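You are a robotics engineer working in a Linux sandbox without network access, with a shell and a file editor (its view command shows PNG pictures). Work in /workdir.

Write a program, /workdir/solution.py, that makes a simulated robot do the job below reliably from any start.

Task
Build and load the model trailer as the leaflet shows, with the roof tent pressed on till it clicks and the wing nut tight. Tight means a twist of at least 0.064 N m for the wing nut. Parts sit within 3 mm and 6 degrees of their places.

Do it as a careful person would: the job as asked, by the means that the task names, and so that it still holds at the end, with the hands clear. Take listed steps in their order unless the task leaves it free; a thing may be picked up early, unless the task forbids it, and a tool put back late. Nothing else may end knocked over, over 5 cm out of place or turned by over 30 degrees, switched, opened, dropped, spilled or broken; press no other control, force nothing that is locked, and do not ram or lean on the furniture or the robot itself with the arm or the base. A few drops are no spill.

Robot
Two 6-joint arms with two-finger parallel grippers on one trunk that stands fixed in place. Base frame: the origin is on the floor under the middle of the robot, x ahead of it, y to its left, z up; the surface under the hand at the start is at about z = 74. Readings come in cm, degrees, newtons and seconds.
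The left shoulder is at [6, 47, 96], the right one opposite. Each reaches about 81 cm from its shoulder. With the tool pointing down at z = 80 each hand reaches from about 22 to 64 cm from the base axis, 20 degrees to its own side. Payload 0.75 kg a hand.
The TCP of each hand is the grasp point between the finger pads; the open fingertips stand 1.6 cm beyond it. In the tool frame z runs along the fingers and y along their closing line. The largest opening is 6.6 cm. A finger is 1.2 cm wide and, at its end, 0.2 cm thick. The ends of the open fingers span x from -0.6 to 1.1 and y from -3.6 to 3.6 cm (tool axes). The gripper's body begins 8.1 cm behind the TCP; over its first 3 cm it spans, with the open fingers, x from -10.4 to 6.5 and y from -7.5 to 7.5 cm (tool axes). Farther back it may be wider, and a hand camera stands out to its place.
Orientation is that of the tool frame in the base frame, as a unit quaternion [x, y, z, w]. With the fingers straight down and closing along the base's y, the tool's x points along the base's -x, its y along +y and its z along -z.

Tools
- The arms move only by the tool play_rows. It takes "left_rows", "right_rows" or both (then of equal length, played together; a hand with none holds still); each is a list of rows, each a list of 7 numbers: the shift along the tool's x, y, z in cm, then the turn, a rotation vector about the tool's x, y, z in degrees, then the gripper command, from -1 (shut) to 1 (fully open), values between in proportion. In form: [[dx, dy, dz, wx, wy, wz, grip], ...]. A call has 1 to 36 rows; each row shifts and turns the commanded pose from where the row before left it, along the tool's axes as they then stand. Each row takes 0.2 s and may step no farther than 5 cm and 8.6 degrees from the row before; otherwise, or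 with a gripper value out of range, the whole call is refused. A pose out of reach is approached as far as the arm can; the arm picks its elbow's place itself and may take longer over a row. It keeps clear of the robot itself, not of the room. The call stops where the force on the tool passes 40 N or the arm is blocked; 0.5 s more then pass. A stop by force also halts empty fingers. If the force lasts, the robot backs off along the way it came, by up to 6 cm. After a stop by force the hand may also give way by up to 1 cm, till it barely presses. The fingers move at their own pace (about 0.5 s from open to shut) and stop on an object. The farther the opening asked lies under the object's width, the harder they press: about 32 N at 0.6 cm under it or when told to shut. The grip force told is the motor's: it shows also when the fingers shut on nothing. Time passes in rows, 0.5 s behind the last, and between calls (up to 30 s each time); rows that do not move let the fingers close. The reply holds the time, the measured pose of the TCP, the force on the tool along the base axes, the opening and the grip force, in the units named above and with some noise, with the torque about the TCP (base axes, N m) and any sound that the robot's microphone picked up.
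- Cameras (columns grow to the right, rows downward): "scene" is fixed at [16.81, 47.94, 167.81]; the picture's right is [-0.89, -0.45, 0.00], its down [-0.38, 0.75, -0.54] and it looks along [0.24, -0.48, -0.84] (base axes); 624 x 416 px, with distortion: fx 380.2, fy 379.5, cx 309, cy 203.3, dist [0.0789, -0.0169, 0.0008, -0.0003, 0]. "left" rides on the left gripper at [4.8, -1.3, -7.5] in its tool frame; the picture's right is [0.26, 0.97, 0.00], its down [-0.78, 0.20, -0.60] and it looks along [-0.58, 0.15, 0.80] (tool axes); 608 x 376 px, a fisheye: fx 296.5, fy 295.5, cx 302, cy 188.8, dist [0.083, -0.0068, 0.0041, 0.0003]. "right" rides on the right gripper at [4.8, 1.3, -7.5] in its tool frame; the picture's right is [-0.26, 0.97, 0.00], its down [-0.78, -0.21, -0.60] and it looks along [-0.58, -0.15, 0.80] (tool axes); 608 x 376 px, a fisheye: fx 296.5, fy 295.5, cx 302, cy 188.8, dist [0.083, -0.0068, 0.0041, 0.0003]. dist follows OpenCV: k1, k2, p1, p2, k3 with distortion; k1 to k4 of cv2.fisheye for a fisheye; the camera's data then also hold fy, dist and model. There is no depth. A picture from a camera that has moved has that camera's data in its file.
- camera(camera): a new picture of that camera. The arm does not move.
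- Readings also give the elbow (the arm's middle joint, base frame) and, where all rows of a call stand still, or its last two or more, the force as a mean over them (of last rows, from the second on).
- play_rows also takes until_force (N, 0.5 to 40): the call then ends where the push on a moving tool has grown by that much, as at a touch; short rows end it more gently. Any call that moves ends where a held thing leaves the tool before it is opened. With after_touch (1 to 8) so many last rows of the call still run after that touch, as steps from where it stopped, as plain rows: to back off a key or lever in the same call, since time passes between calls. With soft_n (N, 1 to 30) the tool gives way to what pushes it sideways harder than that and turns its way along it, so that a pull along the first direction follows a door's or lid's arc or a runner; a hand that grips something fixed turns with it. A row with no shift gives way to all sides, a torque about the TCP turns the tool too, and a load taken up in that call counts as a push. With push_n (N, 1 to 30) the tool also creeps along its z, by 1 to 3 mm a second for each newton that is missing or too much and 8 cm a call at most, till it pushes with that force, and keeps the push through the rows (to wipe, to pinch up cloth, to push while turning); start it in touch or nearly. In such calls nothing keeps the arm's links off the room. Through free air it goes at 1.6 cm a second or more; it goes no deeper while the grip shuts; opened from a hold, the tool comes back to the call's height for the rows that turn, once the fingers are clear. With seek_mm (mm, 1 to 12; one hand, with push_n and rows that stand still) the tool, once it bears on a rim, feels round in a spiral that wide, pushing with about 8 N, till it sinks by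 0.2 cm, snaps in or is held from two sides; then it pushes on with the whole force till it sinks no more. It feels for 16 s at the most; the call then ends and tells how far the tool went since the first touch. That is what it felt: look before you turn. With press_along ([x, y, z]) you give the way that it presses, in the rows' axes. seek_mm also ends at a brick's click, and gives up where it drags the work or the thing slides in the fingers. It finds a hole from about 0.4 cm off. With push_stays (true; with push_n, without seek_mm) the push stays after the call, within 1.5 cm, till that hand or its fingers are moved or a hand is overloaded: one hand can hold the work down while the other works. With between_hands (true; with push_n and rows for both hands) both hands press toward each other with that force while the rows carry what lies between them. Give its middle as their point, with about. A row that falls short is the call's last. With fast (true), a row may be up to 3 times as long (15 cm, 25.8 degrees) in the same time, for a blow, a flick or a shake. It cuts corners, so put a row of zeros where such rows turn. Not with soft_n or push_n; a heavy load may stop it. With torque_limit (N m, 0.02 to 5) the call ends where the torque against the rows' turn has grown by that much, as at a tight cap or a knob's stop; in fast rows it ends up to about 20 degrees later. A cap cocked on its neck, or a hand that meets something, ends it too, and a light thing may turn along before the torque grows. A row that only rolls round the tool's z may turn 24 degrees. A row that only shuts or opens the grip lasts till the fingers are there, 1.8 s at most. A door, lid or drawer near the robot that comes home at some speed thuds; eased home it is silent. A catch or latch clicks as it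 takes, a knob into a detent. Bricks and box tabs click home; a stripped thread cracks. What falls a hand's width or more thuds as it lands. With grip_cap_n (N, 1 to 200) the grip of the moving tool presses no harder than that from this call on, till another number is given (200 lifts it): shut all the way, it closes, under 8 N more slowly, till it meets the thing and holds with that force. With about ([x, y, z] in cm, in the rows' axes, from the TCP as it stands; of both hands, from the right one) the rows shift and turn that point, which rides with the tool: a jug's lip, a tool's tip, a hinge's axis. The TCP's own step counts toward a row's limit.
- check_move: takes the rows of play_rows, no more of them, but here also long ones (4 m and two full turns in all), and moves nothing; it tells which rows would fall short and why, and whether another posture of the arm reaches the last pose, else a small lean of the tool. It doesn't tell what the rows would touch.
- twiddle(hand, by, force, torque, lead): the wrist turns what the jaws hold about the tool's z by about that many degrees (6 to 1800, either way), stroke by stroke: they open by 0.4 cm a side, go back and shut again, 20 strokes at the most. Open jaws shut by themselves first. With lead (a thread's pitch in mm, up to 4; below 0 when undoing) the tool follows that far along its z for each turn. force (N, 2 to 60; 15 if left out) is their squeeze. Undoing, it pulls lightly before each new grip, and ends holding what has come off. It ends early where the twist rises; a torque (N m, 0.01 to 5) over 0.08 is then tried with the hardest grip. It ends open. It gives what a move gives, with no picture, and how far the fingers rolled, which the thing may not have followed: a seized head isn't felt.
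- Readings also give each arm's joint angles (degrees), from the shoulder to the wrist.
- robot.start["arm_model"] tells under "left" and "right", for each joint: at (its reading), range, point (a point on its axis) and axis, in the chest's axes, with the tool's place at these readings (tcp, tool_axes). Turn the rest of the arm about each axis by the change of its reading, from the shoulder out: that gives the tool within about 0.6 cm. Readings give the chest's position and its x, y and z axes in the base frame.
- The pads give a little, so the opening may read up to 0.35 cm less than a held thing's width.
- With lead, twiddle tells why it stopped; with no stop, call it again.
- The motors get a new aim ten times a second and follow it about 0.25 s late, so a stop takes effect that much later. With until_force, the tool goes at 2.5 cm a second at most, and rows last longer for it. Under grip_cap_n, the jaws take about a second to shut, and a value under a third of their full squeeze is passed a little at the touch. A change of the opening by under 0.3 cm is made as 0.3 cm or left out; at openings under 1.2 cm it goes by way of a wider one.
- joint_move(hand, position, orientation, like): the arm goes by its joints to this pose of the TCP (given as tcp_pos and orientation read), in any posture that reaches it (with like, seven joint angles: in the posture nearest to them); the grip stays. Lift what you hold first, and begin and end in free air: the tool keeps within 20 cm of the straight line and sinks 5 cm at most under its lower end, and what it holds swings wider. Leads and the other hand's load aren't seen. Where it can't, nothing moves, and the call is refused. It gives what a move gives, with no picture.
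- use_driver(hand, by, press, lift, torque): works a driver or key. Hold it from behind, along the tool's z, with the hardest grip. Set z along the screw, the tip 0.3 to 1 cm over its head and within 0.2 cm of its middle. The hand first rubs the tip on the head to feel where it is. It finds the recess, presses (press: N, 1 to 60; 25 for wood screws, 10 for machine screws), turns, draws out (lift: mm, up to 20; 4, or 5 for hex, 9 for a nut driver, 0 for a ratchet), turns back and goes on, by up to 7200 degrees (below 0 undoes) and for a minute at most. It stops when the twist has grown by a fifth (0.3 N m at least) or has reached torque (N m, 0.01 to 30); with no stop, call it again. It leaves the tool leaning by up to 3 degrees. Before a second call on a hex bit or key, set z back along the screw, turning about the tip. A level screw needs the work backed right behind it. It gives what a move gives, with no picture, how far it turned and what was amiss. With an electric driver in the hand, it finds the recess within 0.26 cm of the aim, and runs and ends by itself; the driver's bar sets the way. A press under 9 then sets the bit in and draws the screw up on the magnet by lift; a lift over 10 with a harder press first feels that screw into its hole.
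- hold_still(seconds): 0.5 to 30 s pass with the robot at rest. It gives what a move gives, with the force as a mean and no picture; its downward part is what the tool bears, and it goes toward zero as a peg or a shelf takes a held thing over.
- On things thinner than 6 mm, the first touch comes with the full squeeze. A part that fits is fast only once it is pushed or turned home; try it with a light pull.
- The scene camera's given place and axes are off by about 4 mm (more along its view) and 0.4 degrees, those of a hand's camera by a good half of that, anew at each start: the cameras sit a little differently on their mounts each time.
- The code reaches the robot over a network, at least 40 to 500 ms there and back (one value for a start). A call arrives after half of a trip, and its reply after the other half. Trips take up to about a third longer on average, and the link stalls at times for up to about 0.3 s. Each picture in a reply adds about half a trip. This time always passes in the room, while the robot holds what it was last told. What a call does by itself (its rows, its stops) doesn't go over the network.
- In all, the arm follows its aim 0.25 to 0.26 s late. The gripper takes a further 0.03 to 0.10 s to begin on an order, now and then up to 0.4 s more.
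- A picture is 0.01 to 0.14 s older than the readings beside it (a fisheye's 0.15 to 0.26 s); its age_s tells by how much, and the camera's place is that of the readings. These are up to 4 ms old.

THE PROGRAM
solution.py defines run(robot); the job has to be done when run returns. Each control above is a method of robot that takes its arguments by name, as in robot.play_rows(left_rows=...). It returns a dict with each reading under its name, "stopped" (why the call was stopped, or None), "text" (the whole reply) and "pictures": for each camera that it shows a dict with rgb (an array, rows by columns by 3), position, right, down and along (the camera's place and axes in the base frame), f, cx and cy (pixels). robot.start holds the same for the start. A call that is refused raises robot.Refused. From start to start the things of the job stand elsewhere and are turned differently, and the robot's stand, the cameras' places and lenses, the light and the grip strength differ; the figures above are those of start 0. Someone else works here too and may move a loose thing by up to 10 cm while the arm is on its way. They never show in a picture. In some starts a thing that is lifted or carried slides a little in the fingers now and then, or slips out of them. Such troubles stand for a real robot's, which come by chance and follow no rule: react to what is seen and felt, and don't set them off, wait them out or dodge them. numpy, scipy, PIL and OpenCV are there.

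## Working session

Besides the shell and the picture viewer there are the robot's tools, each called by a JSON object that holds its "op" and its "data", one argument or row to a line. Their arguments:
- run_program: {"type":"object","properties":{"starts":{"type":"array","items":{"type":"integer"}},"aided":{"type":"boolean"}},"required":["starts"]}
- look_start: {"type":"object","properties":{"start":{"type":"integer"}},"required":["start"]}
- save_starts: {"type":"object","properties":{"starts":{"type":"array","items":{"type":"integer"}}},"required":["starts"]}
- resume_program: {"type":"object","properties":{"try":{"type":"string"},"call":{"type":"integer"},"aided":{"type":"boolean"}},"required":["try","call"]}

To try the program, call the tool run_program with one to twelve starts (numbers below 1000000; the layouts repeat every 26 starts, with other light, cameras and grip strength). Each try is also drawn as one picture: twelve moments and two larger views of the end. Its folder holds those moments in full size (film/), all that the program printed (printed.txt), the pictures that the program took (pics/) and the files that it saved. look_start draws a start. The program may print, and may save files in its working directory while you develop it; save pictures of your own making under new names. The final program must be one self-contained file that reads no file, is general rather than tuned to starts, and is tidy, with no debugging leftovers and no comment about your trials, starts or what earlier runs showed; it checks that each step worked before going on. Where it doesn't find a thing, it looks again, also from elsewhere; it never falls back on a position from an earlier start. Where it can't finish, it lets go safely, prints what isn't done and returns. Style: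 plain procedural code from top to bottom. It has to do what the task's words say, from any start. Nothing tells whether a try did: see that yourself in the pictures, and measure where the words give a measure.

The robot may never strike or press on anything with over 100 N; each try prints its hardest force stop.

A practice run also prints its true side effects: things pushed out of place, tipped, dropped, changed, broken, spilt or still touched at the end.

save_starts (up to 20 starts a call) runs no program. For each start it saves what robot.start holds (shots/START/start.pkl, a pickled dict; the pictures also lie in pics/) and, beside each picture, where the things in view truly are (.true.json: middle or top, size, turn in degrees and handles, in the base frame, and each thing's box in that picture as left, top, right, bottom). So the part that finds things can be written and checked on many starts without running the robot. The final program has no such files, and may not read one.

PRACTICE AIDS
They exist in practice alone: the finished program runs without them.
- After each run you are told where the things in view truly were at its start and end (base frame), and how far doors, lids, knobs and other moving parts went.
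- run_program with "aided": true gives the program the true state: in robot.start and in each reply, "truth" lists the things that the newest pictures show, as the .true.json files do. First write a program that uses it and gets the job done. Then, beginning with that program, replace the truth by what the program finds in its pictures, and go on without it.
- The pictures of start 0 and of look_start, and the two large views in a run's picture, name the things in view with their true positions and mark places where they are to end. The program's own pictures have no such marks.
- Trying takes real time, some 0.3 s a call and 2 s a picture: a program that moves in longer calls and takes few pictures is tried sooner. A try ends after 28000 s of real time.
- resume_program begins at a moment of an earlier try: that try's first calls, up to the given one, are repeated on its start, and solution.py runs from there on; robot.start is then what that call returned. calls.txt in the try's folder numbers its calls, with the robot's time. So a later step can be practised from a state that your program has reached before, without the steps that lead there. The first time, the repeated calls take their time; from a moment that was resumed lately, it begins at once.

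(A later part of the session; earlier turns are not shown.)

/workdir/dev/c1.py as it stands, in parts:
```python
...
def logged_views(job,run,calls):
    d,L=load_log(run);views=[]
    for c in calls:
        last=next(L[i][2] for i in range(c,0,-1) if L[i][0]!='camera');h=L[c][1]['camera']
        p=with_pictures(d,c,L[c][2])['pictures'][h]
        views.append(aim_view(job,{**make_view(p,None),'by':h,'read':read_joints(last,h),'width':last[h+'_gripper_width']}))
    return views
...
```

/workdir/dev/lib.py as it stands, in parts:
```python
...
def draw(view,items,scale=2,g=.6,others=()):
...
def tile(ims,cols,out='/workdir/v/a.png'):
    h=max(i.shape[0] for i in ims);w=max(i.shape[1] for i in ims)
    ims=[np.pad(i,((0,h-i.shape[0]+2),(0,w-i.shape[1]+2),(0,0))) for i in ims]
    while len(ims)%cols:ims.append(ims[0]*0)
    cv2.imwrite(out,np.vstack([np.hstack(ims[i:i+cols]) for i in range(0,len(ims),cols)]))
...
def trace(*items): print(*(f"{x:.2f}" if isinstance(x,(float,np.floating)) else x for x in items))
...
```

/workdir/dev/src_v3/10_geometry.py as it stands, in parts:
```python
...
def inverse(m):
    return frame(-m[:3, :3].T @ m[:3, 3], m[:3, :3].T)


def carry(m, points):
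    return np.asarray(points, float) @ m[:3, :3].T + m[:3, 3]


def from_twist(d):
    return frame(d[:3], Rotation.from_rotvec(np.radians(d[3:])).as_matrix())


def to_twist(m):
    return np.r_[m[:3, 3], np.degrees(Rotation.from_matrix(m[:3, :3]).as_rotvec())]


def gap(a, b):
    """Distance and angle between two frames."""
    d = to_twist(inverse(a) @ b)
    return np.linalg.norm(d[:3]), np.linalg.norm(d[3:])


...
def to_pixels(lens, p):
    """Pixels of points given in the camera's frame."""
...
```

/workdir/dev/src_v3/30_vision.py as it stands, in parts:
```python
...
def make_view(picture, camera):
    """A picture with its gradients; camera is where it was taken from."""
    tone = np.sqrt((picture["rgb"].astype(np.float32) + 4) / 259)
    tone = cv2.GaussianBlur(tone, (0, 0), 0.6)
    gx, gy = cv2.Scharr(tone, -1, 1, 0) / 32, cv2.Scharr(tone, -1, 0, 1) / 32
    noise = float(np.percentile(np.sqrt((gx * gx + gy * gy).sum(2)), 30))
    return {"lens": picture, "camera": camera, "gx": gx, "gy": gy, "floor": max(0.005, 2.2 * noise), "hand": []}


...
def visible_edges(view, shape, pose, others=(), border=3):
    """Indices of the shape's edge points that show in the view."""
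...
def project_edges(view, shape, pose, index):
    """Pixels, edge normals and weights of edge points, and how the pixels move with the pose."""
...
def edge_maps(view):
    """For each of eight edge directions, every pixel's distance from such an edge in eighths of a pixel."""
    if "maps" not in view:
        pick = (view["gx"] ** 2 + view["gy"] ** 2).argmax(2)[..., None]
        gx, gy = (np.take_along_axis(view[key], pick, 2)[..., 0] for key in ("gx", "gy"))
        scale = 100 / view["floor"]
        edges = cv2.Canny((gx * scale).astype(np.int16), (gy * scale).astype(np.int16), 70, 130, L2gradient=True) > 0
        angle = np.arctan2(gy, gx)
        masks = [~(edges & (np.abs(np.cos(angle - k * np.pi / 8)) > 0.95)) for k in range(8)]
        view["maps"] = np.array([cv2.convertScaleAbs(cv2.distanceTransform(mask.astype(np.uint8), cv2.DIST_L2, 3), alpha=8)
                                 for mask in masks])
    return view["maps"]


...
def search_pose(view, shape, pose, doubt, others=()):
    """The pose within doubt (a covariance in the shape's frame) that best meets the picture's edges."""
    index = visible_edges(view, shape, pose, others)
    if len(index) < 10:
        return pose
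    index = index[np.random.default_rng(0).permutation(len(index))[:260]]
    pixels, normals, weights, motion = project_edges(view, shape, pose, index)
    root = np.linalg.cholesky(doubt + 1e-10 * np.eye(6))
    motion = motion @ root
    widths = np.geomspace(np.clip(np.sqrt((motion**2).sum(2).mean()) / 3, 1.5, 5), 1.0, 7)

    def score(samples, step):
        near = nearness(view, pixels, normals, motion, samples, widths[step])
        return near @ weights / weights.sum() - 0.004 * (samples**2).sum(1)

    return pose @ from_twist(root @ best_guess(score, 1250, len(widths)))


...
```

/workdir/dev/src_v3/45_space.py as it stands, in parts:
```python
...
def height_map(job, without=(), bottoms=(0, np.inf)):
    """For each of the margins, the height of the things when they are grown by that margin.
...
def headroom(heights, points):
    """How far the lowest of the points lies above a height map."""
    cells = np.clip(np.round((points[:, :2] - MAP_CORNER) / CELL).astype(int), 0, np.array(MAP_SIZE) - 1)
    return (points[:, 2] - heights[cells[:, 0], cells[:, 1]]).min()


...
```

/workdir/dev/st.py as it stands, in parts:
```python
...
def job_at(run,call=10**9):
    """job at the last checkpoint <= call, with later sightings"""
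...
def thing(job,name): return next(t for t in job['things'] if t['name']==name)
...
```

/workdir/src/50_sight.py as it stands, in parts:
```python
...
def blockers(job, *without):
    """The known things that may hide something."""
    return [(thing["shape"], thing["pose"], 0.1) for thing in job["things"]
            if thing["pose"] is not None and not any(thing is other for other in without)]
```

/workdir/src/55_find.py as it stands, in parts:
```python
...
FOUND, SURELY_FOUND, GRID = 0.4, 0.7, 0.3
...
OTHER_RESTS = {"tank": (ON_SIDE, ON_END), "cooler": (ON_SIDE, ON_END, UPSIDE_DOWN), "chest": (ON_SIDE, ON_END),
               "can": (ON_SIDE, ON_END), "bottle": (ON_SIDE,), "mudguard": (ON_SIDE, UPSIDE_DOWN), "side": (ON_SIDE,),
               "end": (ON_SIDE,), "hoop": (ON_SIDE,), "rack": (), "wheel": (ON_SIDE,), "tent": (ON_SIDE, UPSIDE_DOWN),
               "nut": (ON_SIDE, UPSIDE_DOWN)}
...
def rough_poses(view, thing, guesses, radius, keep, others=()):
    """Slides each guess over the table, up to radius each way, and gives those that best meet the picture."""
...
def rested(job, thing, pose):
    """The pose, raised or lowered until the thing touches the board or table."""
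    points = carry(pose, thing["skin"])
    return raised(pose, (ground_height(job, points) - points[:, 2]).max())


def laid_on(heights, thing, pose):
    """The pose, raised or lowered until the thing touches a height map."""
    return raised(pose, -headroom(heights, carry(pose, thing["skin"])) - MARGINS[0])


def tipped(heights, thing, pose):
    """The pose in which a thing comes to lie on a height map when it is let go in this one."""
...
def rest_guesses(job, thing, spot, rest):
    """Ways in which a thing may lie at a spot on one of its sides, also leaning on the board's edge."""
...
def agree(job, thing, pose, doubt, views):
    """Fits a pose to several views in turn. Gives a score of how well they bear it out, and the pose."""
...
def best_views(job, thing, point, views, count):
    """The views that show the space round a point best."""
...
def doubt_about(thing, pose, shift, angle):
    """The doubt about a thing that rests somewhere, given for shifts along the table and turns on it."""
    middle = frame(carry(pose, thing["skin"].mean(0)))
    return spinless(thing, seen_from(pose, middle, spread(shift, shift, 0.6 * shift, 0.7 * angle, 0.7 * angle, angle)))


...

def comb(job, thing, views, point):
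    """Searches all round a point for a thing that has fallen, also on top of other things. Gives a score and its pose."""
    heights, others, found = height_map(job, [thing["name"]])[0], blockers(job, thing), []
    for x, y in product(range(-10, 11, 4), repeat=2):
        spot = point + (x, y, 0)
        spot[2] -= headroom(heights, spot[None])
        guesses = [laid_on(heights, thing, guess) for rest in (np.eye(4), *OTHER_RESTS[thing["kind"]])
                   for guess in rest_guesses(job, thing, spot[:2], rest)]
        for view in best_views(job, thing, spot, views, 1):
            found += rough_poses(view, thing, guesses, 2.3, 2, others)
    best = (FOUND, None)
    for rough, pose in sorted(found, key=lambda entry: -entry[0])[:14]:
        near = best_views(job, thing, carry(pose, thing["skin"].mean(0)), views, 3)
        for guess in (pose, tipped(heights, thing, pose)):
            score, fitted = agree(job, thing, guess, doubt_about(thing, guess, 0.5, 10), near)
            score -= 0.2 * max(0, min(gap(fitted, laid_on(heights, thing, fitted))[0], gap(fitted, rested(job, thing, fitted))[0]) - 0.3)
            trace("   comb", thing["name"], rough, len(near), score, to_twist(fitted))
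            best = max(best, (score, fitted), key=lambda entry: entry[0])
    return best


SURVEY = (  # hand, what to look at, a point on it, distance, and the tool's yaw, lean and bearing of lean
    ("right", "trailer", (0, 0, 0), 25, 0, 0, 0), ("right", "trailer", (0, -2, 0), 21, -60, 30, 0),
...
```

```bash
cd /workdir; cat src/80_steps.py; cat dev/tail.py dev/c1.py dev/st.py
```

```text
# ---------------------------------------------------------------------------------------------
# The steps of the job.
# ---------------------------------------------------------------------------------------------
STANDS = [(x, y, yaw) for x in (0, -3, -4.3, -5.2, -5.8, -6.4) for y in (0, -1, -2, -2.8, -3.6, -5)
          for yaw in (10, 5, 0, -10, -20, -26)]
WINGS, WINGS_FREE, WINGS_GRIP = 3.02, 4.2, frame((0, 0, 2.36)) @ turn(2, 90) @ turn(1, 180)
AMPLE_TWIST = 0.13


def reach_costs(job, stands, steps):
    """How hard the places of some steps are to reach with the trailer at each stand."""
    total, space = np.zeros(len(stands)), height_map(job)
    for kind, _, place in steps:
        part, pose = named(job, kind)[0], job["trailer"]["pose"] @ raised(flat(*place), LET_GO.get(kind, 0))
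        costs = seat_costs(stands @ flat(*place), part)
        for k in np.flatnonzero(np.isfinite(costs).any((0, 1))):
            costs[..., k] += cramping(job, space, part, pose, k, PLAY_TO_LEAVE)
        total += np.minimum(12, costs[:, 1].min(1) if part["name"] in HOLDERS else costs.min((1, 2)))
    return total


def best_stand(job, home, steps, later):
    """The free pose near home in which the trailer is easiest to work on, or None if it may stay where it is."""
    here, points = level_trailer(job), job["trailer"]["skin"]
    move_trailer(job, here)
    stands = np.array([here] + [frame((x, y, 0)) @ home @ turn(2, yaw) for x, y, yaw in STANDS])
    costs = reach_costs(job, stands, steps) + 0.3 * reach_costs(job, stands, later)
    costs[1:] += [0.8 + 0.02 * abs(yaw) + 0.5 * (np.hypot(x, y) > 4.8) for x, y, yaw in STANDS]
    space = height_map(job, [thing["name"] for thing in on_trailer(job)])
    shadow = points * (1, 1, 0) + (0, 0, 2.5 - DECK_HEIGHT)
    for k in np.argsort(costs):
        way = [blend(here, stands[k], share) for share in (1, 0.7, 0.4)]
        free = all(headroom(space[1], carry(raised(pose, 0.5), points)) > 0 and headroom(space[3], carry(pose, shadow)) > 0
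                   for pose in way)
        if k == 0 or (free and trailer_grasp(job, stands[k])):
            trace("stand", k and STANDS[k - 1], costs[k], costs[0])
            return stands[k] if k else None


def trailer_grasp(job, stand):
    """A hand, its grasp in the trailer's frame and the width there: at a bracket, later at the near side panel."""
    panels = [thing for thing in named(job, "side") if thing["seat"] is not None and thing["seat"][0, 3] < 0]
    handle = panels[0] if panels else job["trailer"]
    grasps, space = handle["grasps"], height_map(job, [handle["name"]])
    costs = hold_costs([handle["pose"], stand @ handle["seat"]], handle).sum(0)[1] - grasps["costs"] / 2
    for k in np.argsort(costs)[:np.isfinite(costs).sum()]:
        if clearance(job, space, handle["pose"] @ grasps["poses"][k], finger_points(job, grasps["widths"][k] + 0.9)) > 1:
            return "right", handle["seat"] @ grasps["poses"][k], grasps["widths"][k]
    return None


def draw_trailer(job, stand):
    """Slides the trailer over the board to a stand."""
    trailer = job["trailer"]
    for attempt in range(4):
        distance, angle = gap(level_trailer(job), stand)
        grip = trailer_grasp(job, stand)
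        trace("DRAW", distance, angle, to_twist(inverse(stand) @ trailer["pose"]), grip and grip[1][:3, 3], grip and 180 - tilt_of(grip[1]))
        if grip is None or (distance < 0.6 + 0.2 * attempt and angle < 3 + attempt):
            return
        hand, grasp, width = grip
        job["arms"][hand]["opening"] = WIDE_OPEN
        travel(job, hand, reachable(hand, backed_clear(job, height_map(job), trailer["pose"] @ grasp, 9)))
        if not sight_trailer(job, look(job, hand), "trailer", 0.4):
            search_trailer(job, hand)
            continue
        set_opening(job, hand, width + 0.9)
        glide(job, hand, backed(trailer["pose"] @ grasp, 3.2), 1.5)
        if not (sight_trailer(job, look(job, hand), "trailer", 0.1) and close_on(job, hand, trailer["pose"] @ grasp, width)):
            continue
        hold = inverse(tool_pose(job, hand)) @ level_trailer(job)
        goal = stand @ inverse(hold)
        glide(job, hand, goal, 0.7, free=False)
        short = (goal @ inverse(tool_pose(job, hand)) @ stand)
        trace("  short", to_twist(inverse(stand) @ tool_pose(job, hand) @ hold), job["reply"][hand + "_wrist_force"])
        if gap(short, stand)[0] < 1.5:
            glide(job, hand, flat(*short[:2, 3], stand[2, 3], yaw_of(short)) @ inverse(hold), 0.7, free=False)
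        trace("  drawn", to_twist(inverse(stand) @ tool_pose(job, hand) @ hold), job["arms"][hand]["width"], job["reply"][hand + "_wrist_force"])
        move_trailer(job, tool_pose(job, hand) @ hold)
        glide(job, hand, tool_pose(job, hand), free=False)
        set_opening(job, hand, width + 0.8)
        withdraw(job, hand, 10)
        if not sight_trailer(job, look(job, hand), "trailer", 0.8):
            search_trailer(job, hand)


def roll(job, hand, angle, step, **options):
    """Rolls the tool about its own axis. False if that was stopped."""
    aim, count = job["arms"][hand]["aim"], int(abs(angle) / step) + 1
    return play(job, hand, [aim @ turn(2, angle * (k + 1) / count) for k in range(count)], **options)


def tighten(job, hand, friction):
    """Turns the nut on by small steps. True once its twist is ample, or it pries the fingers round."""
    arm, twists = job["arms"][hand], []
    for _ in range(14):
        play(job, hand, [arm["aim"] @ turn(2, 1.5)] * 3)
        twists.append(job["reply"][hand + "_torque"][2] - friction)
        trace("  twist", twists[-1], arm["width"], arm["read"][5])
        if len(twists) > 1 and (np.mean(twists[-2:]) > AMPLE_TWIST or arm["width"] < arm["held"] - 0.06):
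            return True
    return False


def on_stud(job, nut, place):
    local = inverse(job["trailer"]["pose"] @ place) @ nut["pose"]
    return np.hypot(*local[:2, 3]) < 0.45 and -0.4 < local[2, 3] < 1.1 and tilt_of(local) < 15


def centred(job, nut, place, share):
    """The nut's pose, set upright and moved this share of the way to the stud's axis."""
    local = inverse(job["trailer"]["pose"] @ place) @ nut["pose"]
    return job["trailer"]["pose"] @ place @ flat(*local[:2, 3] * (1 - share), np.clip(local[2, 3], 0.05, 0.6), yaw_of(local))


def wings_grasp(pose, tool):
    return min((pose @ turn(2, flip) @ WINGS_GRIP for flip in (0, 180)), key=lambda grasp: gap(grasp, tool)[1])


def screw_down(job, hand, nut, place):
    """With the open fingers round the nut, runs it down by half turns and tightens it. False if it doesn't come tight."""
    arm, frictions, tight = job["arms"][hand], [job["reply"][hand + "_torque"][2]], False
    for _ in range(18):
        roll(job, hand, -180 * np.floor((arm["read"][5] + 150) / 180), 8)
        nut["pose"], view = centred(job, nut, place, 1), look(job, hand)
        sight_trailer(job, view, "rack", 0.1)
        seen = sight(job, view, nut, 0.15, 3)
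        trace("  stroke", seen, (inverse(job["trailer"]["pose"] @ place) @ nut["pose"])[:3, 3], arm["read"][5], frictions[-1], job["reply"]["time"])
        if seen and not on_stud(job, nut, place):
            break
        nut["pose"] = centred(job, nut, place, 0.5 if seen else 1)
        settle(job, hand, wings_grasp(nut["pose"], view["tool"]), 0.1, 2)
        set_opening(job, hand, 0)
        trace("   regrip", arm["width"], to_twist(inverse(wings_grasp(nut["pose"], view["tool"])) @ tool_pose(job, hand)))
        gripped = abs(arm["width"] - WINGS) < 0.35
        arm.update(hold=inverse(tool_pose(job, hand)) @ nut["pose"], held=arm["width"])
        if gripped and not roll(job, hand, 150 - arm["read"][5], 6, torque_limit=0.06):
            tight = tighten(job, hand, np.clip(np.median(frictions), 0, 0.1))
        nut["pose"] = held_pose(job, hand)
        frictions.append(job["reply"][hand + "_torque"][2])
        set_opening(job, hand, WINGS_FREE)
        if tight or not gripped:
            break
    nut["pose"] = centred(job, nut, place, 1)
    withdraw(job, hand)
    return tight


def sits(job, hand, part, seat, carrier):
    """Looks whether a part that the hand has just left sits at its seat."""
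    trailer = job["trailer"]
    left_at = inverse(trailer["pose"]) @ part["pose"]
    for view in chain([look(job, hand)], views_round(job, hand, carry(trailer["pose"], seat[:3, 3]), 17)):
        if not sight_trailer(job, view, carrier, 0.2):
            continue
        fits = []
        for guess in (left_at, seat):
            part["pose"] = trailer["pose"] @ guess
            fits.append((sight(job, view, part, 0.15, 2), part["pose"]))
        match, part["pose"] = max(fits, key=lambda fit: fit[0])
        miss = max(misses(part, part["pose"], trailer["pose"] @ seat))
        trace("  seated?", match, miss, to_twist(inverse(trailer["pose"] @ seat) @ part["pose"]))
        if match and not 0.28 < miss < 0.45:
            return miss <= 0.28
    return False


def fasten(job, hand, place):
    """Starts the held nut on the stud and screws it down. Gives its seat, or None if it isn't tight there."""
    arm, trailer, nut = job["arms"][hand], job["trailer"], job["arms"][hand]["load"]
    roll(job, hand, 150 - arm["read"][5], 8)
    nut["pose"], arm["load"] = held_pose(job, hand), None
    set_opening(job, hand, WINGS_FREE)
    for attempt in range(4):
        if attempt:
            grasp = min((centred(job, nut, place, 1) @ turn(2, flip) @ WINGS_GRIP for flip in (0, 180)),
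                        key=lambda grasp: abs(arm_joints(hand, grasp)[5]))
            travel(job, hand, backed(grasp, 4))
            set_opening(job, hand, WINGS_FREE)
            glide(job, hand, backed(grasp, 0.5), 0.7)
        tight = screw_down(job, hand, nut, place)
        seat = place @ turn(2, yaw_of(inverse(trailer["pose"] @ place) @ nut["pose"]))
        if sits(job, hand, nut, seat, "rack") and tight:
            return seat
        if not on_stud(job, nut, place):
            break
    return None


def put_on(job, move, part, place, carrier):
    """Puts the held part into its seat and leaves it there. Gives that seat, or None if it doesn't sit there."""
    hand, trailer = move["hand"], job["trailer"]
    seat = raised(inverse(level_trailer(job)) @ move["goal"], -LET_GO.get(part["kind"], 0))
    if part["kind"] == "nut":
        seat = min(likenesses(part, place), key=lambda seat: abs(arm_joints(hand, trailer["pose"] @ seat @ move["grasp"])[5] + 135))
    entered = insert(job, hand, seat, carrier)
    if not entered and part["kind"] in PEGGED and holding(job, hand):
        entered = insert(job, hand, seat, carrier)
    if not holding(job, hand):
        withdraw(job, hand)
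        if gap(part["pose"], trailer["pose"] @ seat)[0] > 4 or part["kind"] in ("tent", "nut"):
            search(job, part)
            return None
    elif not entered:
        trace("INSERT FAILED")
        part["failed"].append((hand, move["grasp"]))
        if not set_down(job, hand, job["arms"][hand]["source"]):
            search(job, part)
        return None
    elif part["kind"] == "nut":
        return fasten(job, hand, place)
    else:
        let_go(job, hand, PLAY_TO_LEAVE)
    return seat if sits(job, hand, part, seat, carrier) else None


def fit_part(job, kind, carrier, place):
    """Brings a part of this kind to its place. False if that can't be done."""
    trailer, place = job["trailer"], flat(*place)
    loose = [part for part in named(job, kind) if part["seat"] is None]
    part = min(loose, key=lambda part: np.inf if part["pose"] is None else gap(part["pose"], trailer["pose"] @ place)[0])
    for _ in range(10):
        if (part["pose"] is None and not search(job, part)) or (kind == "nut" and on_stud(job, part, place)):
            return False
        move_trailer(job, level_trailer(job))
        move = plan_move(job, part, trailer["pose"] @ place)
        if move is None and not drag_free(job, part):
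            trace("NO PLAN", part["name"])
            return False
        trace("MOVE", part["name"], *((move["hand"], move["then"] == "seat", move["width"], "lean", 180 - tilt_of(part["pose"] @ move["grasp"]), 180 - tilt_of(move["goal"] @ move["grasp"]), move["grasp"][:3, 3], move["goal"][:3, 3], job["reply"]["time"]) if move else ("none", False)))
        if move is None or not take(job, part, move):
            continue
        while move["then"] not in ("seat", "rest") and hand_over(job, move):
            move = move["then"]
        hand, arm = move["hand"], job["arms"][move["hand"]]
        if move["then"] == "seat":
            part["seat"] = put_on(job, move, part, place, carrier)
        elif not (holding(job, hand) and set_down(job, hand, move["goal"] if move["then"] == "rest" else arm["source"])):
            search(job, part)
        if part["seat"] is not None:
            return True
    return False


# ---- development harness (not part of the final program) ----
import pickle as _pickle, time as _time, traceback as _traceback
np.set_printoptions(suppress=True, linewidth=220, precision=2)
_state = {"calls": 0, "t0": _time.time(), "robot": 0.0}


_trace_file = open("trace.txt", "a")


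def trace(*items):
    print(f"[{_state['calls']}]", *(f"{x:.2f}" if isinstance(x, (float, np.floating)) else x for x in items), flush=True, file=_trace_file)


def _slim(reply):
    out = dict(reply)
    out["pictures"] = {k: {a: b for a, b in p.items() if a != "rgb"} for k, p in (reply.get("pictures") or {}).items()}
    return out


class _Log:
    def __init__(self, robot):
        self.robot, self.start, self.Refused = robot, robot.start, robot.Refused
        self.file = open("log.pkl", "wb")
        _pickle.dump(("start", {}, _slim(robot.start)), self.file)

    def __getattr__(self, name):
        def call(**arguments):
            t = _time.time()
            reply = getattr(self.robot, name)(**arguments)
            _state["robot"] += _time.time() - t
            _state["calls"] += 1
            _pickle.dump((name, arguments, {**_slim(reply), "real": _time.time() - t}), self.file)
            self.file.flush()
            if reply["stopped"] or "out of reach" in reply["text"] or "ound" in reply["text"].replace("round", ""):
                trace("NOTE", name, [line for line in reply["text"].split("\n") if not line.startswith(("left", "right", "chest", "time"))])
            return reply
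        return call


def shown(view, shape, fit, label):
    with open("fits.pkl", "ab") as f:
        _pickle.dump({"call": _state["calls"], "label": label, "by": view["by"], "camera": view["camera"], "tool": view["tool"], "width": view["width"],
                      "pose": fit["pose"], "match": fit["match"], "count": fit["count"],
                      "things": {t["name"]: (t["pose"], t["seat"]) for t in _state["job"]["things"]}}, f)


_new_job = new_job


def new_job(robot):
    _state["job"] = _new_job(robot)
    return _state["job"]


def checkpoint(job, label):
    kept = {k: v for k, v in job.items() if k not in ("robot", "gripper", "things", "board", "trailer", "reply", "lenses")}
    kept["arms"] = {h: {**a, "load": a["load"] and a["load"]["name"]} for h, a in job["arms"].items()}
    kept["poses"] = {t["name"]: (t["pose"], t["seat"]) for t in job["things"]}
    kept["label"] = label
    with open(f"ck_{_state['calls']}.pkl", "wb") as f:
        _pickle.dump(kept, f)
    trace("CHECKPOINT", label, "time", job["reply"]["time"], "real", _time.time() - _state["t0"])


_run = run


def run(robot):
    print("began", _time.strftime("%H:%M:%S"))
    try:
        _run(_Log(robot))
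    except Exception:
        print(_traceback.format_exc()[-400:]); trace(_traceback.format_exc())
    print("ended", _time.strftime("%H:%M:%S"), "calls", _state["calls"], "real", round(_time.time() - _state["t0"]), "in robot", round(_state["robot"]), "cpu", round(_time.process_time()))


def resumed(robot, run, call):
    """the job as it stood after this call of an earlier try"""
    import glob
    d = "/workdir/runs/" + run
    log = []
    with open(d + "/log.pkl", "rb") as f:
        while True:
            try: log.append(_pickle.load(f))
            except EOFError: break
    n = max(k for k in (int(p.split("_")[-1][:-4]) for p in glob.glob(d + "/ck_*.pkl")) if k <= call)
    kept = _pickle.load(open(f"{d}/ck_{n}.pkl", "rb"))
    global measure_mount
    measure_mount, start = lambda *a: None, robot.start
    robot.start = {**log[0][2]}
    job = new_job(robot)
    robot.start = start
    for p in job["lenses"].values():
        p["rgb"] = np.zeros((376, 608, 3), np.uint8)
    poses = kept.pop("poses")
    job.update(kept)
    for t in job["things"]:
        t["pose"], t["seat"] = poses[t["name"]]
    for a in job["arms"].values():
        a["load"] = a["load"] and next(t for t in job["things"] if t["name"] == a["load"])
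    for name, k, reply in log[1:call + 1]:
        if name != "camera":
            job["reply"] = reply
    for name, k, reply in log[n + 1:call + 1]:
        if name != "camera":
            for h in HANDS:
                for row in k.get(h + "_rows", []):
                    job["arms"][h]["aim"] = job["arms"][h]["aim"] @ from_twist(np.array(row[:6]))
                    job["arms"][h]["opening"] = 3.3 * (row[6] + 1)
            note_reply(job, reply)
    if call > n:
        with open(d + "/fits.pkl", "rb") as f:
            while True:
                try: fit = _pickle.load(f)
                except EOFError: break
                if n < fit["call"] <= call:
                    for t in job["things"]:
                        t["pose"], t["seat"] = fit["things"][t["name"]]
                        if fit["label"] == "load " + t["name"]:
                            job["arms"][fit["by"]].update(load=t, hold=inverse(fit["tool"]) @ fit["pose"], held=fit["width"], parked=False)
                    job["arms"][fit["by"]]["parked"] = False
    return job
"""c1.py RUN part point "[calls]": comb on logged views"""
from ov import *
import lib
def logged_views(job,run,calls):
    d,L=load_log(run);views=[]
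    for c in calls:
        last=next(L[i][2] for i in range(c,0,-1) if L[i][0]!='camera');h=L[c][1]['camera']
        p=with_pictures(d,c,L[c][2])['pictures'][h]
        views.append(aim_view(job,{**make_view(p,None),'by':h,'read':read_joints(last,h),'width':last[h+'_gripper_width']}))
    return views
if __name__=='__main__':
    run=sys.argv[1];calls=eval(sys.argv[4]);job=job_at(run,calls[0]);p=thing(job,sys.argv[2]);p['pose']=None
    views=logged_views(job,run,calls);point=np.array([*eval(sys.argv[3]),job['board']['pose'][2,3]])
    t=time.time();s,pose=locate(job,p,views,likely_spots(job,p,views));print('locate',s,time.time()-t)
    t=time.time();s2,pose2=comb(job,p,views,point);print('comb',s2,time.time()-t)
    tile([draw(v,[(p['shape'],q,c) for q,c in ((pose,(255,0,0)),(pose2,(0,255,255))) if q is not None],1) for v in views],2)
from lib import *
def job_at(run,call=10**9):
    """job at the last checkpoint <= call, with later sightings"""
    d,L=load_log(run)
    n=max(k for k in (int(p.split('_')[-1][:-4]) for p in _g.glob(d+'/ck_*.pkl')) if k<=call)
    kept=pickle.load(open(f'{d}/ck_{n}.pkl','rb'))
    global measure_mount
    import lib
    old=lib.measure_mount;lib.measure_mount=lambda *a:None
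    class R: start=L[0][2]
    job=lib.new_job(R);lib.measure_mount=old
    poses=kept.pop('poses');job.update(kept)
    for p in job['lenses'].values(): p['rgb']=np.zeros((376,608,3),np.uint8)
    for a in job['arms'].values(): a.setdefault('posts',[])
    for t in job['things']: t['pose'],t['seat']=poses[t['name']]
    if call>n and _o.path.exists(d+'/fits.pkl'):
        with open(d+'/fits.pkl','rb') as f:
            while True:
                try: fit=pickle.load(f)
                except EOFError: break
                if n<fit['call']<=call:
                    for t in job['things']: t['pose'],t['seat']=fit['things'][t['name']]
    return job
import glob as _g, os as _o
def thing(job,name): return next(t for t in job['things'] if t['name']==name)
def top(job,out='/workdir/v/a.png',extra=()):
    h=height_map(job)[0];im=cv2.applyColorMap(np.clip((h-73.5)*22,0,255).astype(np.uint8),cv2.COLORMAP_TURBO)
    for pts,c in extra:
        for p in pts: cv2.circle(im,tuple(np.round((p[1::-1]-MAP_CORNER[::-1])/CELL).astype(int)),1,c,-1)
    im=im[50:750,150:1350][::-1,::-1].copy()
    if out: cv2.imwrite(out,im)
    return im
```

```bash
cd /workdir; python3 - <<'EOF'
import re
p='src/55_find.py'
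s=open(p).read()
old=s[s.index('def comb(job, thing, views, point):'):s.index('SURVEY = (')]
new='''def unexplained(job, view, thing):
    """The view less the edges of the known things."""
    mask = np.ones(view["gx"].shape[:2], np.float32)
    for known in [known for known in job["things"] if known["pose"] is not None and known is not thing]:
        shape, seen = known["shape"], inverse(view["camera"]) @ known["pose"]
        index = visible_edges(view, shape, known["pose"], blockers(job, thing, known), -20)
        ends = shape["points"][index, None] + shape["steps"][index, None] * [[-0.5], [0.5]]
        cv2.polylines(mask, np.round(to_pixels(view["lens"], carry(seen, ends))).astype(np.int32), False, 0, 4)
    mask = cv2.GaussianBlur(mask, (0, 0), 0.7)[..., None]
    return {**{key: view[key] for key in view if key != "maps"}, "gx": view["gx"] * mask, "gy": view["gy"] * mask}


def comb(job, thing, views, point):
    """Searches all round a point for a thing that has fallen, also on top of others. Gives a score and its pose."""
    heights, others, found = height_map(job, [thing["name"]])[0], blockers(job, thing), []
    views = [unexplained(job, view, thing) for view in views]
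    for x, y in product(range(-10, 11, 4), repeat=2):
        spot = point + (x, y, 0)
        spot[2] -= headroom(heights, spot[None])
        guesses = [laid_on(heights, thing, guess) for rest in (np.eye(4), *OTHER_RESTS[thing["kind"]])
                   for guess in rest_guesses(job, thing, spot[:2], rest)]
        for view in best_views(job, thing, spot, views, 1):
            found += rough_poses(view, thing, guesses, 2.3, 2, others)
    best = (FOUND, None)
    for rough, pose in sorted(found, key=lambda entry: -entry[0])[:14]:
        near = best_views(job, thing, carry(pose, thing["skin"].mean(0)), views, 3)
        for guess in (pose, tipped(heights, thing, pose)):
            score, fitted = agree(job, thing, guess, doubt_about(thing, guess, 0.5, 10), near)
            score -= 0.2 * max(0, min(gap(fitted, laid_on(heights, thing, fitted))[0], gap(fitted, rested(job, thing, fitted))[0]) - 0.3)
            trace("   comb", thing["name"], rough, len(near), score, to_twist(fitted))
            best = max(best, (score, fitted), key=lambda entry: entry[0])
    return best


'''
s=s.replace(old,new)
open(p,'w').write(s)
EOF
cd dev; cat lib.py | head -60; time python3 c1.py 023_start110 "hoop 2" "(56,-22)" "[978,980,982]"
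```

```text
"""all source sections in one namespace, with the file names kept for tracebacks"""
import glob as _g, os as _o
for _f in sorted(_g.glob('/workdir/src/*.py')):
    if _o.path.basename(_f) < _o.environ.get('UPTO','99'): exec(compile(open(_f).read(),_f,'exec'))
np.set_printoptions(suppress=True,linewidth=200,precision=2)
def draw(view,items,scale=2,g=.6,others=()):
    im=np.ascontiguousarray((255*(view['lens']['rgb']/255.)**g).astype(np.uint8)[:,:,::-1])
    im=cv2.resize(im,None,fx=scale,fy=scale,interpolation=cv2.INTER_CUBIC)
    for shape,pose,*rest in items:
        idx=visible_edges(view,shape,pose,others)
        if not len(idx): continue
        px,n,w,m=project_edges(view,shape,pose,idx);pl,cl=edge_peaks(view,px,n,6)
        hit=((np.abs(pl)<1)*np.minimum(1,3*cl)).max(1)
        for p,nn,h in zip(px,n,hit):
            t=np.array([nn[1],-nn[0]])*1.2;a=((p+.5)*scale-.5-t)*16;b=((p+.5)*scale-.5+t)*16
            cv2.line(im,tuple(a.astype(int)),tuple(b.astype(int)),rest[0] if rest else (0,255,0) if h>.5 else (255,0,255),1,cv2.LINE_AA,4)
    return im
def crop(im,view,shape,pose,n=380,scale=2,pad=12):
    px=to_pixels(view['lens'],carry(inverse(view['camera'])@pose,shape['points']))
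    px=px[in_picture(view,px,0)]
    if not len(px): return np.zeros((n,n,3),np.uint8)
    c=(px.min(0)+px.max(0))/2;h=(px.max(0)-px.min(0)).max()/2+pad;s=n/2/h/scale
    return cv2.warpAffine(im,np.array([[s,0,n/2-c[0]*scale*s],[0,s,n/2-c[1]*scale*s]]),(n,n),flags=cv2.INTER_AREA if s<1 else cv2.INTER_LINEAR)
def label(im,t):
    cv2.putText(im,str(t),(4,16),0,.5,(0,0,0),3);cv2.putText(im,str(t),(4,16),0,.5,(0,255,255),1);return im
def tile(ims,cols,out='/workdir/v/a.png'):
    h=max(i.shape[0] for i in ims);w=max(i.shape[1] for i in ims)
    ims=[np.pad(i,((0,h-i.shape[0]+2),(0,w-i.shape[1]+2),(0,0))) for i in ims]
    while len(ims)%cols:ims.append(ims[0]*0)
    cv2.imwrite(out,np.vstack([np.hstack(ims[i:i+cols]) for i in range(0,len(ims),cols)]))
import pickle, time, json
def trace(*items): print(*(f"{x:.2f}" if isinstance(x,(float,np.floating)) else x for x in items))
def checkpoint(*a): pass
def shown(*a): pass
_PIC={}
def load_log(run):
    out=[];d=(_g.glob(f'/workdir/runs/{run}') or _g.glob(f'/workdir/runs/{run}*'))[0]
    with open(d+'/log.pkl','rb') as f:
        while True:
            try: out.append(pickle.load(f))
            except EOFError: break
    numbers=sorted({int(_o.path.basename(p).split('_')[0]) for p in _g.glob(d+'/pics/*.png')})
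    calls=[i for i,e in enumerate(out) if e[2]['pictures']]
    _PIC[d]=dict(zip(calls[::-1],numbers[::-1])) if len(calls)!=len(numbers) else dict(zip(calls,numbers))
    return d,out
def with_pictures(d,n,reply):
    reply=dict(reply);reply['pictures']={k:{**p,'rgb':cv2.imread(f'{d}/pics/{_PIC[d][n]:03d}_{k}.png')[:,:,::-1].copy()} for k,p in reply['pictures'].items()}
    return reply
class Replay:
    """feeds the replies of a logged try back to the code"""
    class Refused(Exception): pass
    class Done(Exception): pass
    def __init__(s,run,n=0):
        s.d,s.log=load_log(run);s.n=n;s.start=with_pictures(s.d,0,s.log[0][2])
    def __getattr__(s,name):
        def call(**k):
            s.n+=1
            if s.n>=len(s.log) or s.log[s.n][0]!=name: raise s.Done(s.n)
            return with_pictures(s.d,s.n,s.log[s.n][2])
        return call
   try hoop 2 [ 0.06 -0.    1.  ] 2 0.29 [-23.2  -10.94   0.32  -0.85  -3.56 -20.66]
   try hoop 2 [0.14 0.01 0.99] 2 0.37 [-25.12 -10.47   0.7   -1.26  -8.15 -23.78]
   try hoop 2 [-0.05  0.01  1.  ] 2 0.37 [-26.01 -10.09   0.21   0.92   2.92 -23.84]
   try hoop 2 [0.07 0.01 1.  ] 2 0.37 [-23.    -8.76   0.3   -0.74  -3.83 -31.99]
   try hoop 2 [0.04 0.01 1.  ] 3 0.37 [  0.81 -23.94   0.99   0.76  -2.35  17.83]
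   try hoop 2 [ 0.04 -0.12  0.99] 3 0.38 [  5.83 -24.92   1.21  -3.72  -7.01  87.84]
   try hoop 2 [-0.01 -0.18  0.98] 3 0.36 [  0.99 -25.25   1.05 -10.32  -1.17  17.69]
   try hoop 2 [0.27 0.96 0.08] 2 -0.03 [-16.86 -15.64  -0.06  86.08  -1.81  23.87]
   try hoop 2 [-0.  1.  0.] 2 0.28 [-23.34 -13.18   0.41  69.14  69.13  69.32]
   try hoop 2 [ 0.02  1.   -0.05] 3 0.47 [ -2.94 -19.48   1.69  92.32  13.06  14.17]
   try hoop 2 [-0.01  0.99 -0.11] 3 0.44 [ -2.03 -19.52   1.01  95.15  14.95  12.62]
   try hoop 2 [-0.01  1.    0.02] 3 0.34 [  0.57 -19.2    0.34  88.83   7.31   6.65]
locate 0.4717029325231753 7.715434551239014
   comb hoop 2 0.76 3 0.12 [ 60.3  -23.79  77.31   4.7   -8.06  19.85]
   comb hoop 2 0.76 3 0.25 [ 59.91 -24.44  76.27   4.12 -10.95  19.78]
   comb hoop 2 0.74 3 0.24 [ 56.4  -25.72  76.87  -0.2    1.47  16.71]
   comb hoop 2 0.74 3 0.38 [ 57.04 -25.36  76.29   3.64  -8.74  19.38]
   comb hoop 2 0.72 1 0.08 [ 42.93 -20.21  75.66  -2.76   5.53 -22.45]
   comb hoop 2 0.72 1 -0.10 [ 44.39 -21.99  75.19  -4.46  -8.65 -34.02]
   comb hoop 2 0.72 3 0.26 [ 59.8  -25.42  76.81  -7.82  -0.86  17.25]
   comb hoop 2 0.72 3 0.24 [ 60.07 -24.39  76.07   3.59  -6.28  18.44]
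   comb hoop 2 0.70 3 0.11 [ 62.88 -16.33  82.97  64.04  61.05  64.99]
   comb hoop 2 0.70 3 0.26 [ 62.61 -17.49  79.7   80.41  75.18  85.98]
   comb hoop 2 0.67 3 0.08 [ 63.02 -16.87  82.73  65.41  61.51  73.39]
   comb hoop 2 0.67 3 0.15 [ 63.52 -15.03  75.82  70.33  61.1   48.06]
   comb hoop 2 0.65 1 0.25 [ 47.54 -23.56  76.82   5.04   7.85 -69.52]
   comb hoop 2 0.65 1 0.25 [ 47.43 -24.34  75.68   0.44   6.63 -69.44]
   comb hoop 2 0.64 1 0.27 [  60.6   -33.05   76.9    18.18 -115.   -121.16]
   comb hoop 2 0.64 1 0.32 [  62.18  -32.6    76.03   39.73 -109.87 -131.41]
   comb hoop 2 0.64 1 0.36 [ 62.6  -26.09  77.74  77.86  66.37  68.81]
   comb hoop 2 0.64 1 0.37 [ 62.44 -26.1   76.65  66.4   64.12  66.88]
   comb hoop 2 0.63 3 0.18 [ 48.75 -31.44  75.6   -2.05  -4.01 -87.69]
   comb hoop 2 0.63 3 0.20 [ 48.6  -31.11  75.99  -1.58   2.03 -91.13]
   comb hoop 2 0.63 3 0.28 [ 43.45 -32.39  77.5   63.13  83.16  81.94]
   comb hoop 2 0.63 3 0.27 [ 43.25 -32.53  77.31  68.59  86.16  74.89]
   comb hoop 2 0.63 3 -0.16 [ 54.01 -19.87  81.13  90.65  13.97  12.38]
   comb hoop 2 0.63 3 0.29 [ 53.23 -20.02  81.76  93.36   3.39  29.54]
   comb hoop 2 0.63 2 0.21 [ 60.01 -26.54  76.9    0.37  -4.89  89.86]
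   comb hoop 2 0.63 2 0.35 [ 60.31 -26.95  75.59  -8.27  -8.33  88.88]
   comb hoop 2 0.62 3 0.06 [ 52.43 -30.03  76.43   0.    -3.96 -45.35]
   comb hoop 2 0.62 3 0.10 [ 51.42 -30.09  76.22  -3.95   9.5  -47.33]
comb 0.4 30.547853231430054
real	0m42.457s
user	0m47.982s
sys	0m0.706s
```

```bash
cd /workdir/dev; cat > c2.py <<'EOF'
from c1 import *
run='023_start110';calls=[978,980,982];job=job_at(run,calls[0]);p=thing(job,'hoop 2');p['pose']=None
views=logged_views(job,run,calls)
true=from_twist(np.array([52.8,-21.1,76.15,90.5,14.4,12.5]))
ims=[]
for v in views:
    u=unexplained(job,v,p)
    ims.append(draw(v,[(p['shape'],true)],1,others=blockers(job,p)))
    m=edge_maps(u).min(0)
    ims.append(cv2.cvtColor(((m==0)*255).astype(np.uint8),cv2.COLOR_GRAY2BGR))
    print(rough_poses(u,p,[true],2.3,1,blockers(job,p))[:1], agree(job,p,true,doubt_about(p,true,.3,5),[u])[0], agree(job,p,true,doubt_about(p,true,.3,5),[v])[0])
tile(ims,2)
EOF
python3 c2.py
```

```text
[(np.float64(0.9063587958508863), array([[  0.96,   0.02,   0.29,  52.81],
       [  0.29,  -0.02,  -0.96, -21.09],
       [ -0.02,   1.  ,  -0.02,  76.15],
       [  0.  ,   0.  ,   0.  ,   1.  ]]))] 0.6705127809155451 0.7658008017747728
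[(np.float64(0.9346409317852604), array([[  0.96,   0.02,   0.29,  52.83],
       [  0.29,  -0.02,  -0.96, -21.31],
       [ -0.02,   1.  ,  -0.02,  76.15],
       [  0.  ,   0.  ,   0.  ,   1.  ]]))] 0.6270218469475218 0.7647807327190539
[(np.float64(0.8976311441297249), array([[  0.96,   0.02,   0.29,  53.21],
       [  0.29,  -0.02,  -0.96, -21.5 ],
       [ -0.02,   1.  ,  -0.02,  76.15],
       [  0.  ,   0.  ,   0.  ,   1.  ]]))] 0.6650091320232466 0.6856593832654042
```

View /workdir/v/a.png

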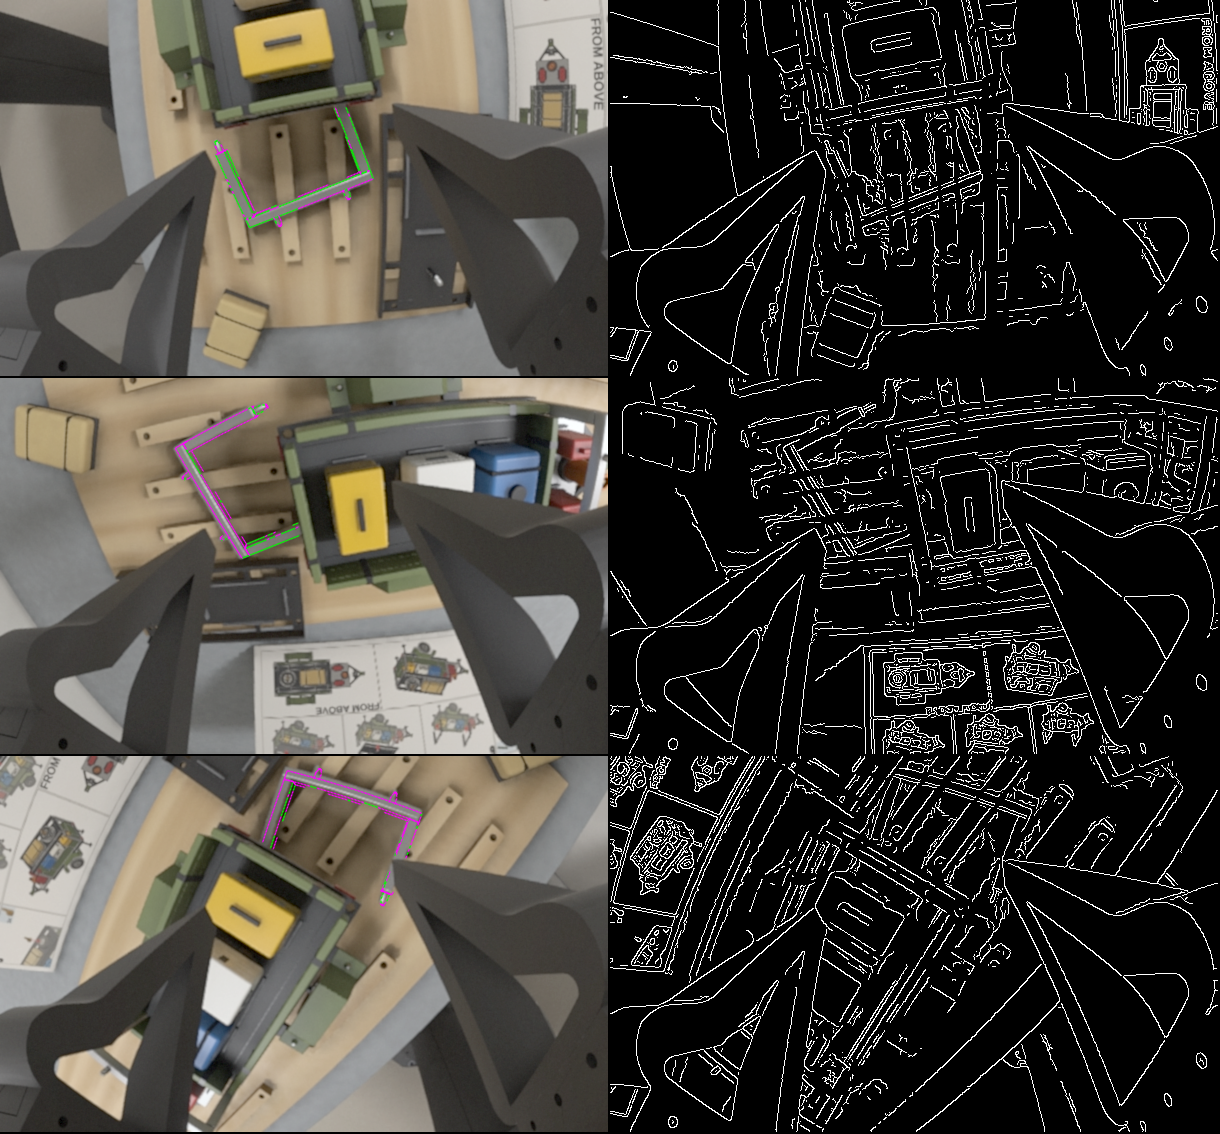

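```bash
cd /workdir; python3 - <<'EOF'
p='src/55_find.py'
s=open(p).read()
old=s[s.index('def unexplained(job, view, thing):'):s.index('SURVEY = (')]
new='''def unexplained(job, view, thing):
    """The view, with the edges of the known things left out of account."""
    counted = np.ones_like(view["counted"])
    for known in [known for known in job["things"] if known["pose"] is not None and known is not thing]:
        shape, seen = known["shape"], inverse(view["camera"]) @ known["pose"]
        index = visible_edges(view, shape, known["pose"], blockers(job, thing, known), -20)
        ends = shape["points"][index, None] + shape["steps"][index, None] * [[-0.5], [0.5]]
        cv2.polylines(counted, np.round(to_pixels(view["lens"], carry(seen, ends))).astype(np.int32), False, 0, 3)
    return {**{key: view[key] for key in view if key != "maps"}, "counted": counted}


def comb(job, thing, views, point):
    """Searches all round a point for a thing that has fallen, also on top of others. Gives a score and its pose."""
    floors = [height_map(job, [thing["name"]], (0, job["board"]["pose"][2, 3] + top))[0] for top in (2, np.inf)]
    views, others, found = [unexplained(job, view, thing) for view in views], blockers(job, thing), []
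    for x, y, heights in product(range(-10, 11, 4), range(-10, 11, 4), floors):
        spot = point + (x, y, 0)
        spot[2] -= headroom(heights, spot[None])
        if heights is floors[1] and headroom(floors[0], spot[None]) < 1:
            continue
        guesses = [laid_on(heights, thing, guess) for rest in (np.eye(4), *OTHER_RESTS[thing["kind"]])
                   for guess in rest_guesses(job, thing, spot[:2], rest)]
        for view in best_views(job, thing, spot, views, 1):
            found += [(*entry, heights) for entry in rough_poses(view, thing, guesses, 2.3, 2, others)]
    best = (FOUND, None)
    for rough, pose, heights in sorted(found, key=lambda entry: -entry[0])[:14]:
        near = best_views(job, thing, carry(pose, thing["skin"].mean(0)), views, 3)
        for guess in (pose, tipped(heights, thing, pose)):
            score, fitted = agree(job, thing, guess, doubt_about(thing, guess, 0.5, 10), near)
            afloat = min(gap(fitted, pose)[0] for pose in (laid_on(heights, thing, fitted), rested(job, thing, fitted)))
            trace("   comb", thing["name"], rough, len(near), score, afloat, to_twist(fitted))
            best = max(best, (score - 0.2 * max(0, afloat - 0.3), fitted), key=lambda entry: entry[0])
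    return best


'''
s=s.replace(old,new)
open(p,'w').write(s)
p='src/30_vision.py'
s=open(p).read()
s=s.replace('''    return {"lens": picture, "camera": camera, "gx": gx, "gy": gy, "floor": max(0.005, 2.2 * noise), "hand": []}''',
'''    return {"lens": picture, "camera": camera, "gx": gx, "gy": gy, "floor": max(0.005, 2.2 * noise), "hand": [],
            "counted": np.ones(gx.shape[:2], np.uint8)}''')
s=s.replace('''70, 130, L2gradient=True) > 0
        angle = np.arctan2(gy, gx)
''','''70, 130, L2gradient=True)
        edges, angle = edges * view["counted"] > 0, np.arctan2(gy, gx)
''')
s=s.replace('''        pixels, normals, weights, motion = project_edges(view, shape, pose, index)
        rows = np.einsum("ni,nij->nj", normals, motion)
        places, clear''','''        pixels, normals, weights, motion = project_edges(view, shape, pose, index)
        weights = weights * np.maximum(1e-3, view["counted"][tuple(pixels.round().astype(int).T[::-1])])
        rows = np.einsum("ni,nij->nj", normals, motion)
        places, clear''')
open(p,'w').write(s)
EOF
cd dev; time python3 c1.py 023_start110 "hoop 2" "(56,-22)" "[978,980,982]" | grep -v try
```

```text
locate 0.4717029325231753 7.751400947570801
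   comb hoop 2 0.73 3 0.37 0.83 [ 56.3  -25.62  76.61   0.9   -1.79  17.47]
   comb hoop 2 0.73 3 0.39 0.27 [ 56.91 -25.34  76.09   3.84  -7.52  19.14]
   comb hoop 2 0.72 1 0.10 0.43 [ 42.93 -20.21  75.65  -2.88   5.65 -22.44]
   comb hoop 2 0.72 1 0.11 1.34 [ 44.4  -22.    75.18  -4.6   -8.91 -33.97]
   comb hoop 2 0.71 3 0.30 0.13 [ 59.35 -24.54  77.41   0.72  -1.49  17.5 ]
   comb hoop 2 0.71 3 0.37 0.27 [ 60.63 -24.28  76.38   3.35 -10.85  19.51]
   comb hoop 2 0.70 3 0.55 0.01 [ 53.4  -20.97  75.84  77.02  11.63  14.  ]
   comb hoop 2 0.70 3 0.54 0.03 [ 53.66 -20.9   75.76  79.58   8.59  18.77]
   comb hoop 2 0.68 3 0.32 0.86 [ 59.48 -24.36  76.73   1.82   3.08  16.16]
   comb hoop 2 0.68 3 0.35 0.02 [ 60.07 -24.25  76.24   3.96  -6.    18.83]
   comb hoop 2 0.68 3 0.40 0.56 [ 66.77 -13.82  80.57  90.67   2.8   -7.74]
   comb hoop 2 0.68 3 0.33 1.02 [ 67.07 -14.2   79.77 100.11  -9.01  -4.97]
   comb hoop 2 0.65 3 0.53 0.21 [ 54.45 -21.96  76.14  70.57 -61.47 -49.05]
   comb hoop 2 0.65 3 0.55 0.16 [ 54.44 -22.07  75.76  69.84 -60.88 -49.53]
   comb hoop 2 0.61 3 0.52 0.27 [ 54.48 -21.96  76.18  70.65 -61.41 -49.3 ]
   comb hoop 2 0.61 3 0.52 0.26 [ 54.45 -21.99  75.97  69.46 -63.05 -46.84]
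   comb hoop 2 0.61 2 0.37 0.36 [  62.05  -32.51   78.13   19.71 -128.01 -109.37]
   comb hoop 2 0.61 2 0.29 0.21 [  62.09  -32.68   76.85   17.26 -115.85 -121.26]
   comb hoop 2 0.59 2 0.39 0.10 [ 68.04 -16.31  77.11  86.56  -3.75  -3.63]
   comb hoop 2 0.59 2 0.32 0.14 [ 68.2  -17.08  75.25  73.02  -3.48   3.13]
   comb hoop 2 0.59 3 0.29 0.24 [ 43.78 -32.97  77.38  61.48  82.83  84.57]
   comb hoop 2 0.59 3 0.27 0.91 [ 43.39 -32.31  76.6   65.79  81.1   85.05]
   comb hoop 2 0.59 3 0.14 1.23 [ 52.37 -30.23  76.86   1.31  -0.47 -61.05]
   comb hoop 2 0.59 3 0.19 0.25 [ 52.66 -30.79  75.57  -1.95  -1.61 -60.64]
   comb hoop 2 0.58 3 0.30 1.10 [ 43.39 -32.22  77.19  67.61  78.13  88.17]
   comb hoop 2 0.58 3 0.28 0.23 [ 43.24 -32.47  77.41  69.28  87.42  74.43]
   comb hoop 2 0.58 3 0.12 0.53 [ 52.45 -29.9   76.42   0.67  -3.71 -45.49]
   comb hoop 2 0.58 3 0.09 0.07 [ 51.25 -29.97  76.22  -4.35   9.85 -46.23]
comb 0.5456107071270287 33.3733811378479
real	0m45.678s
user	0m51.422s
sys	0m1.665s
```

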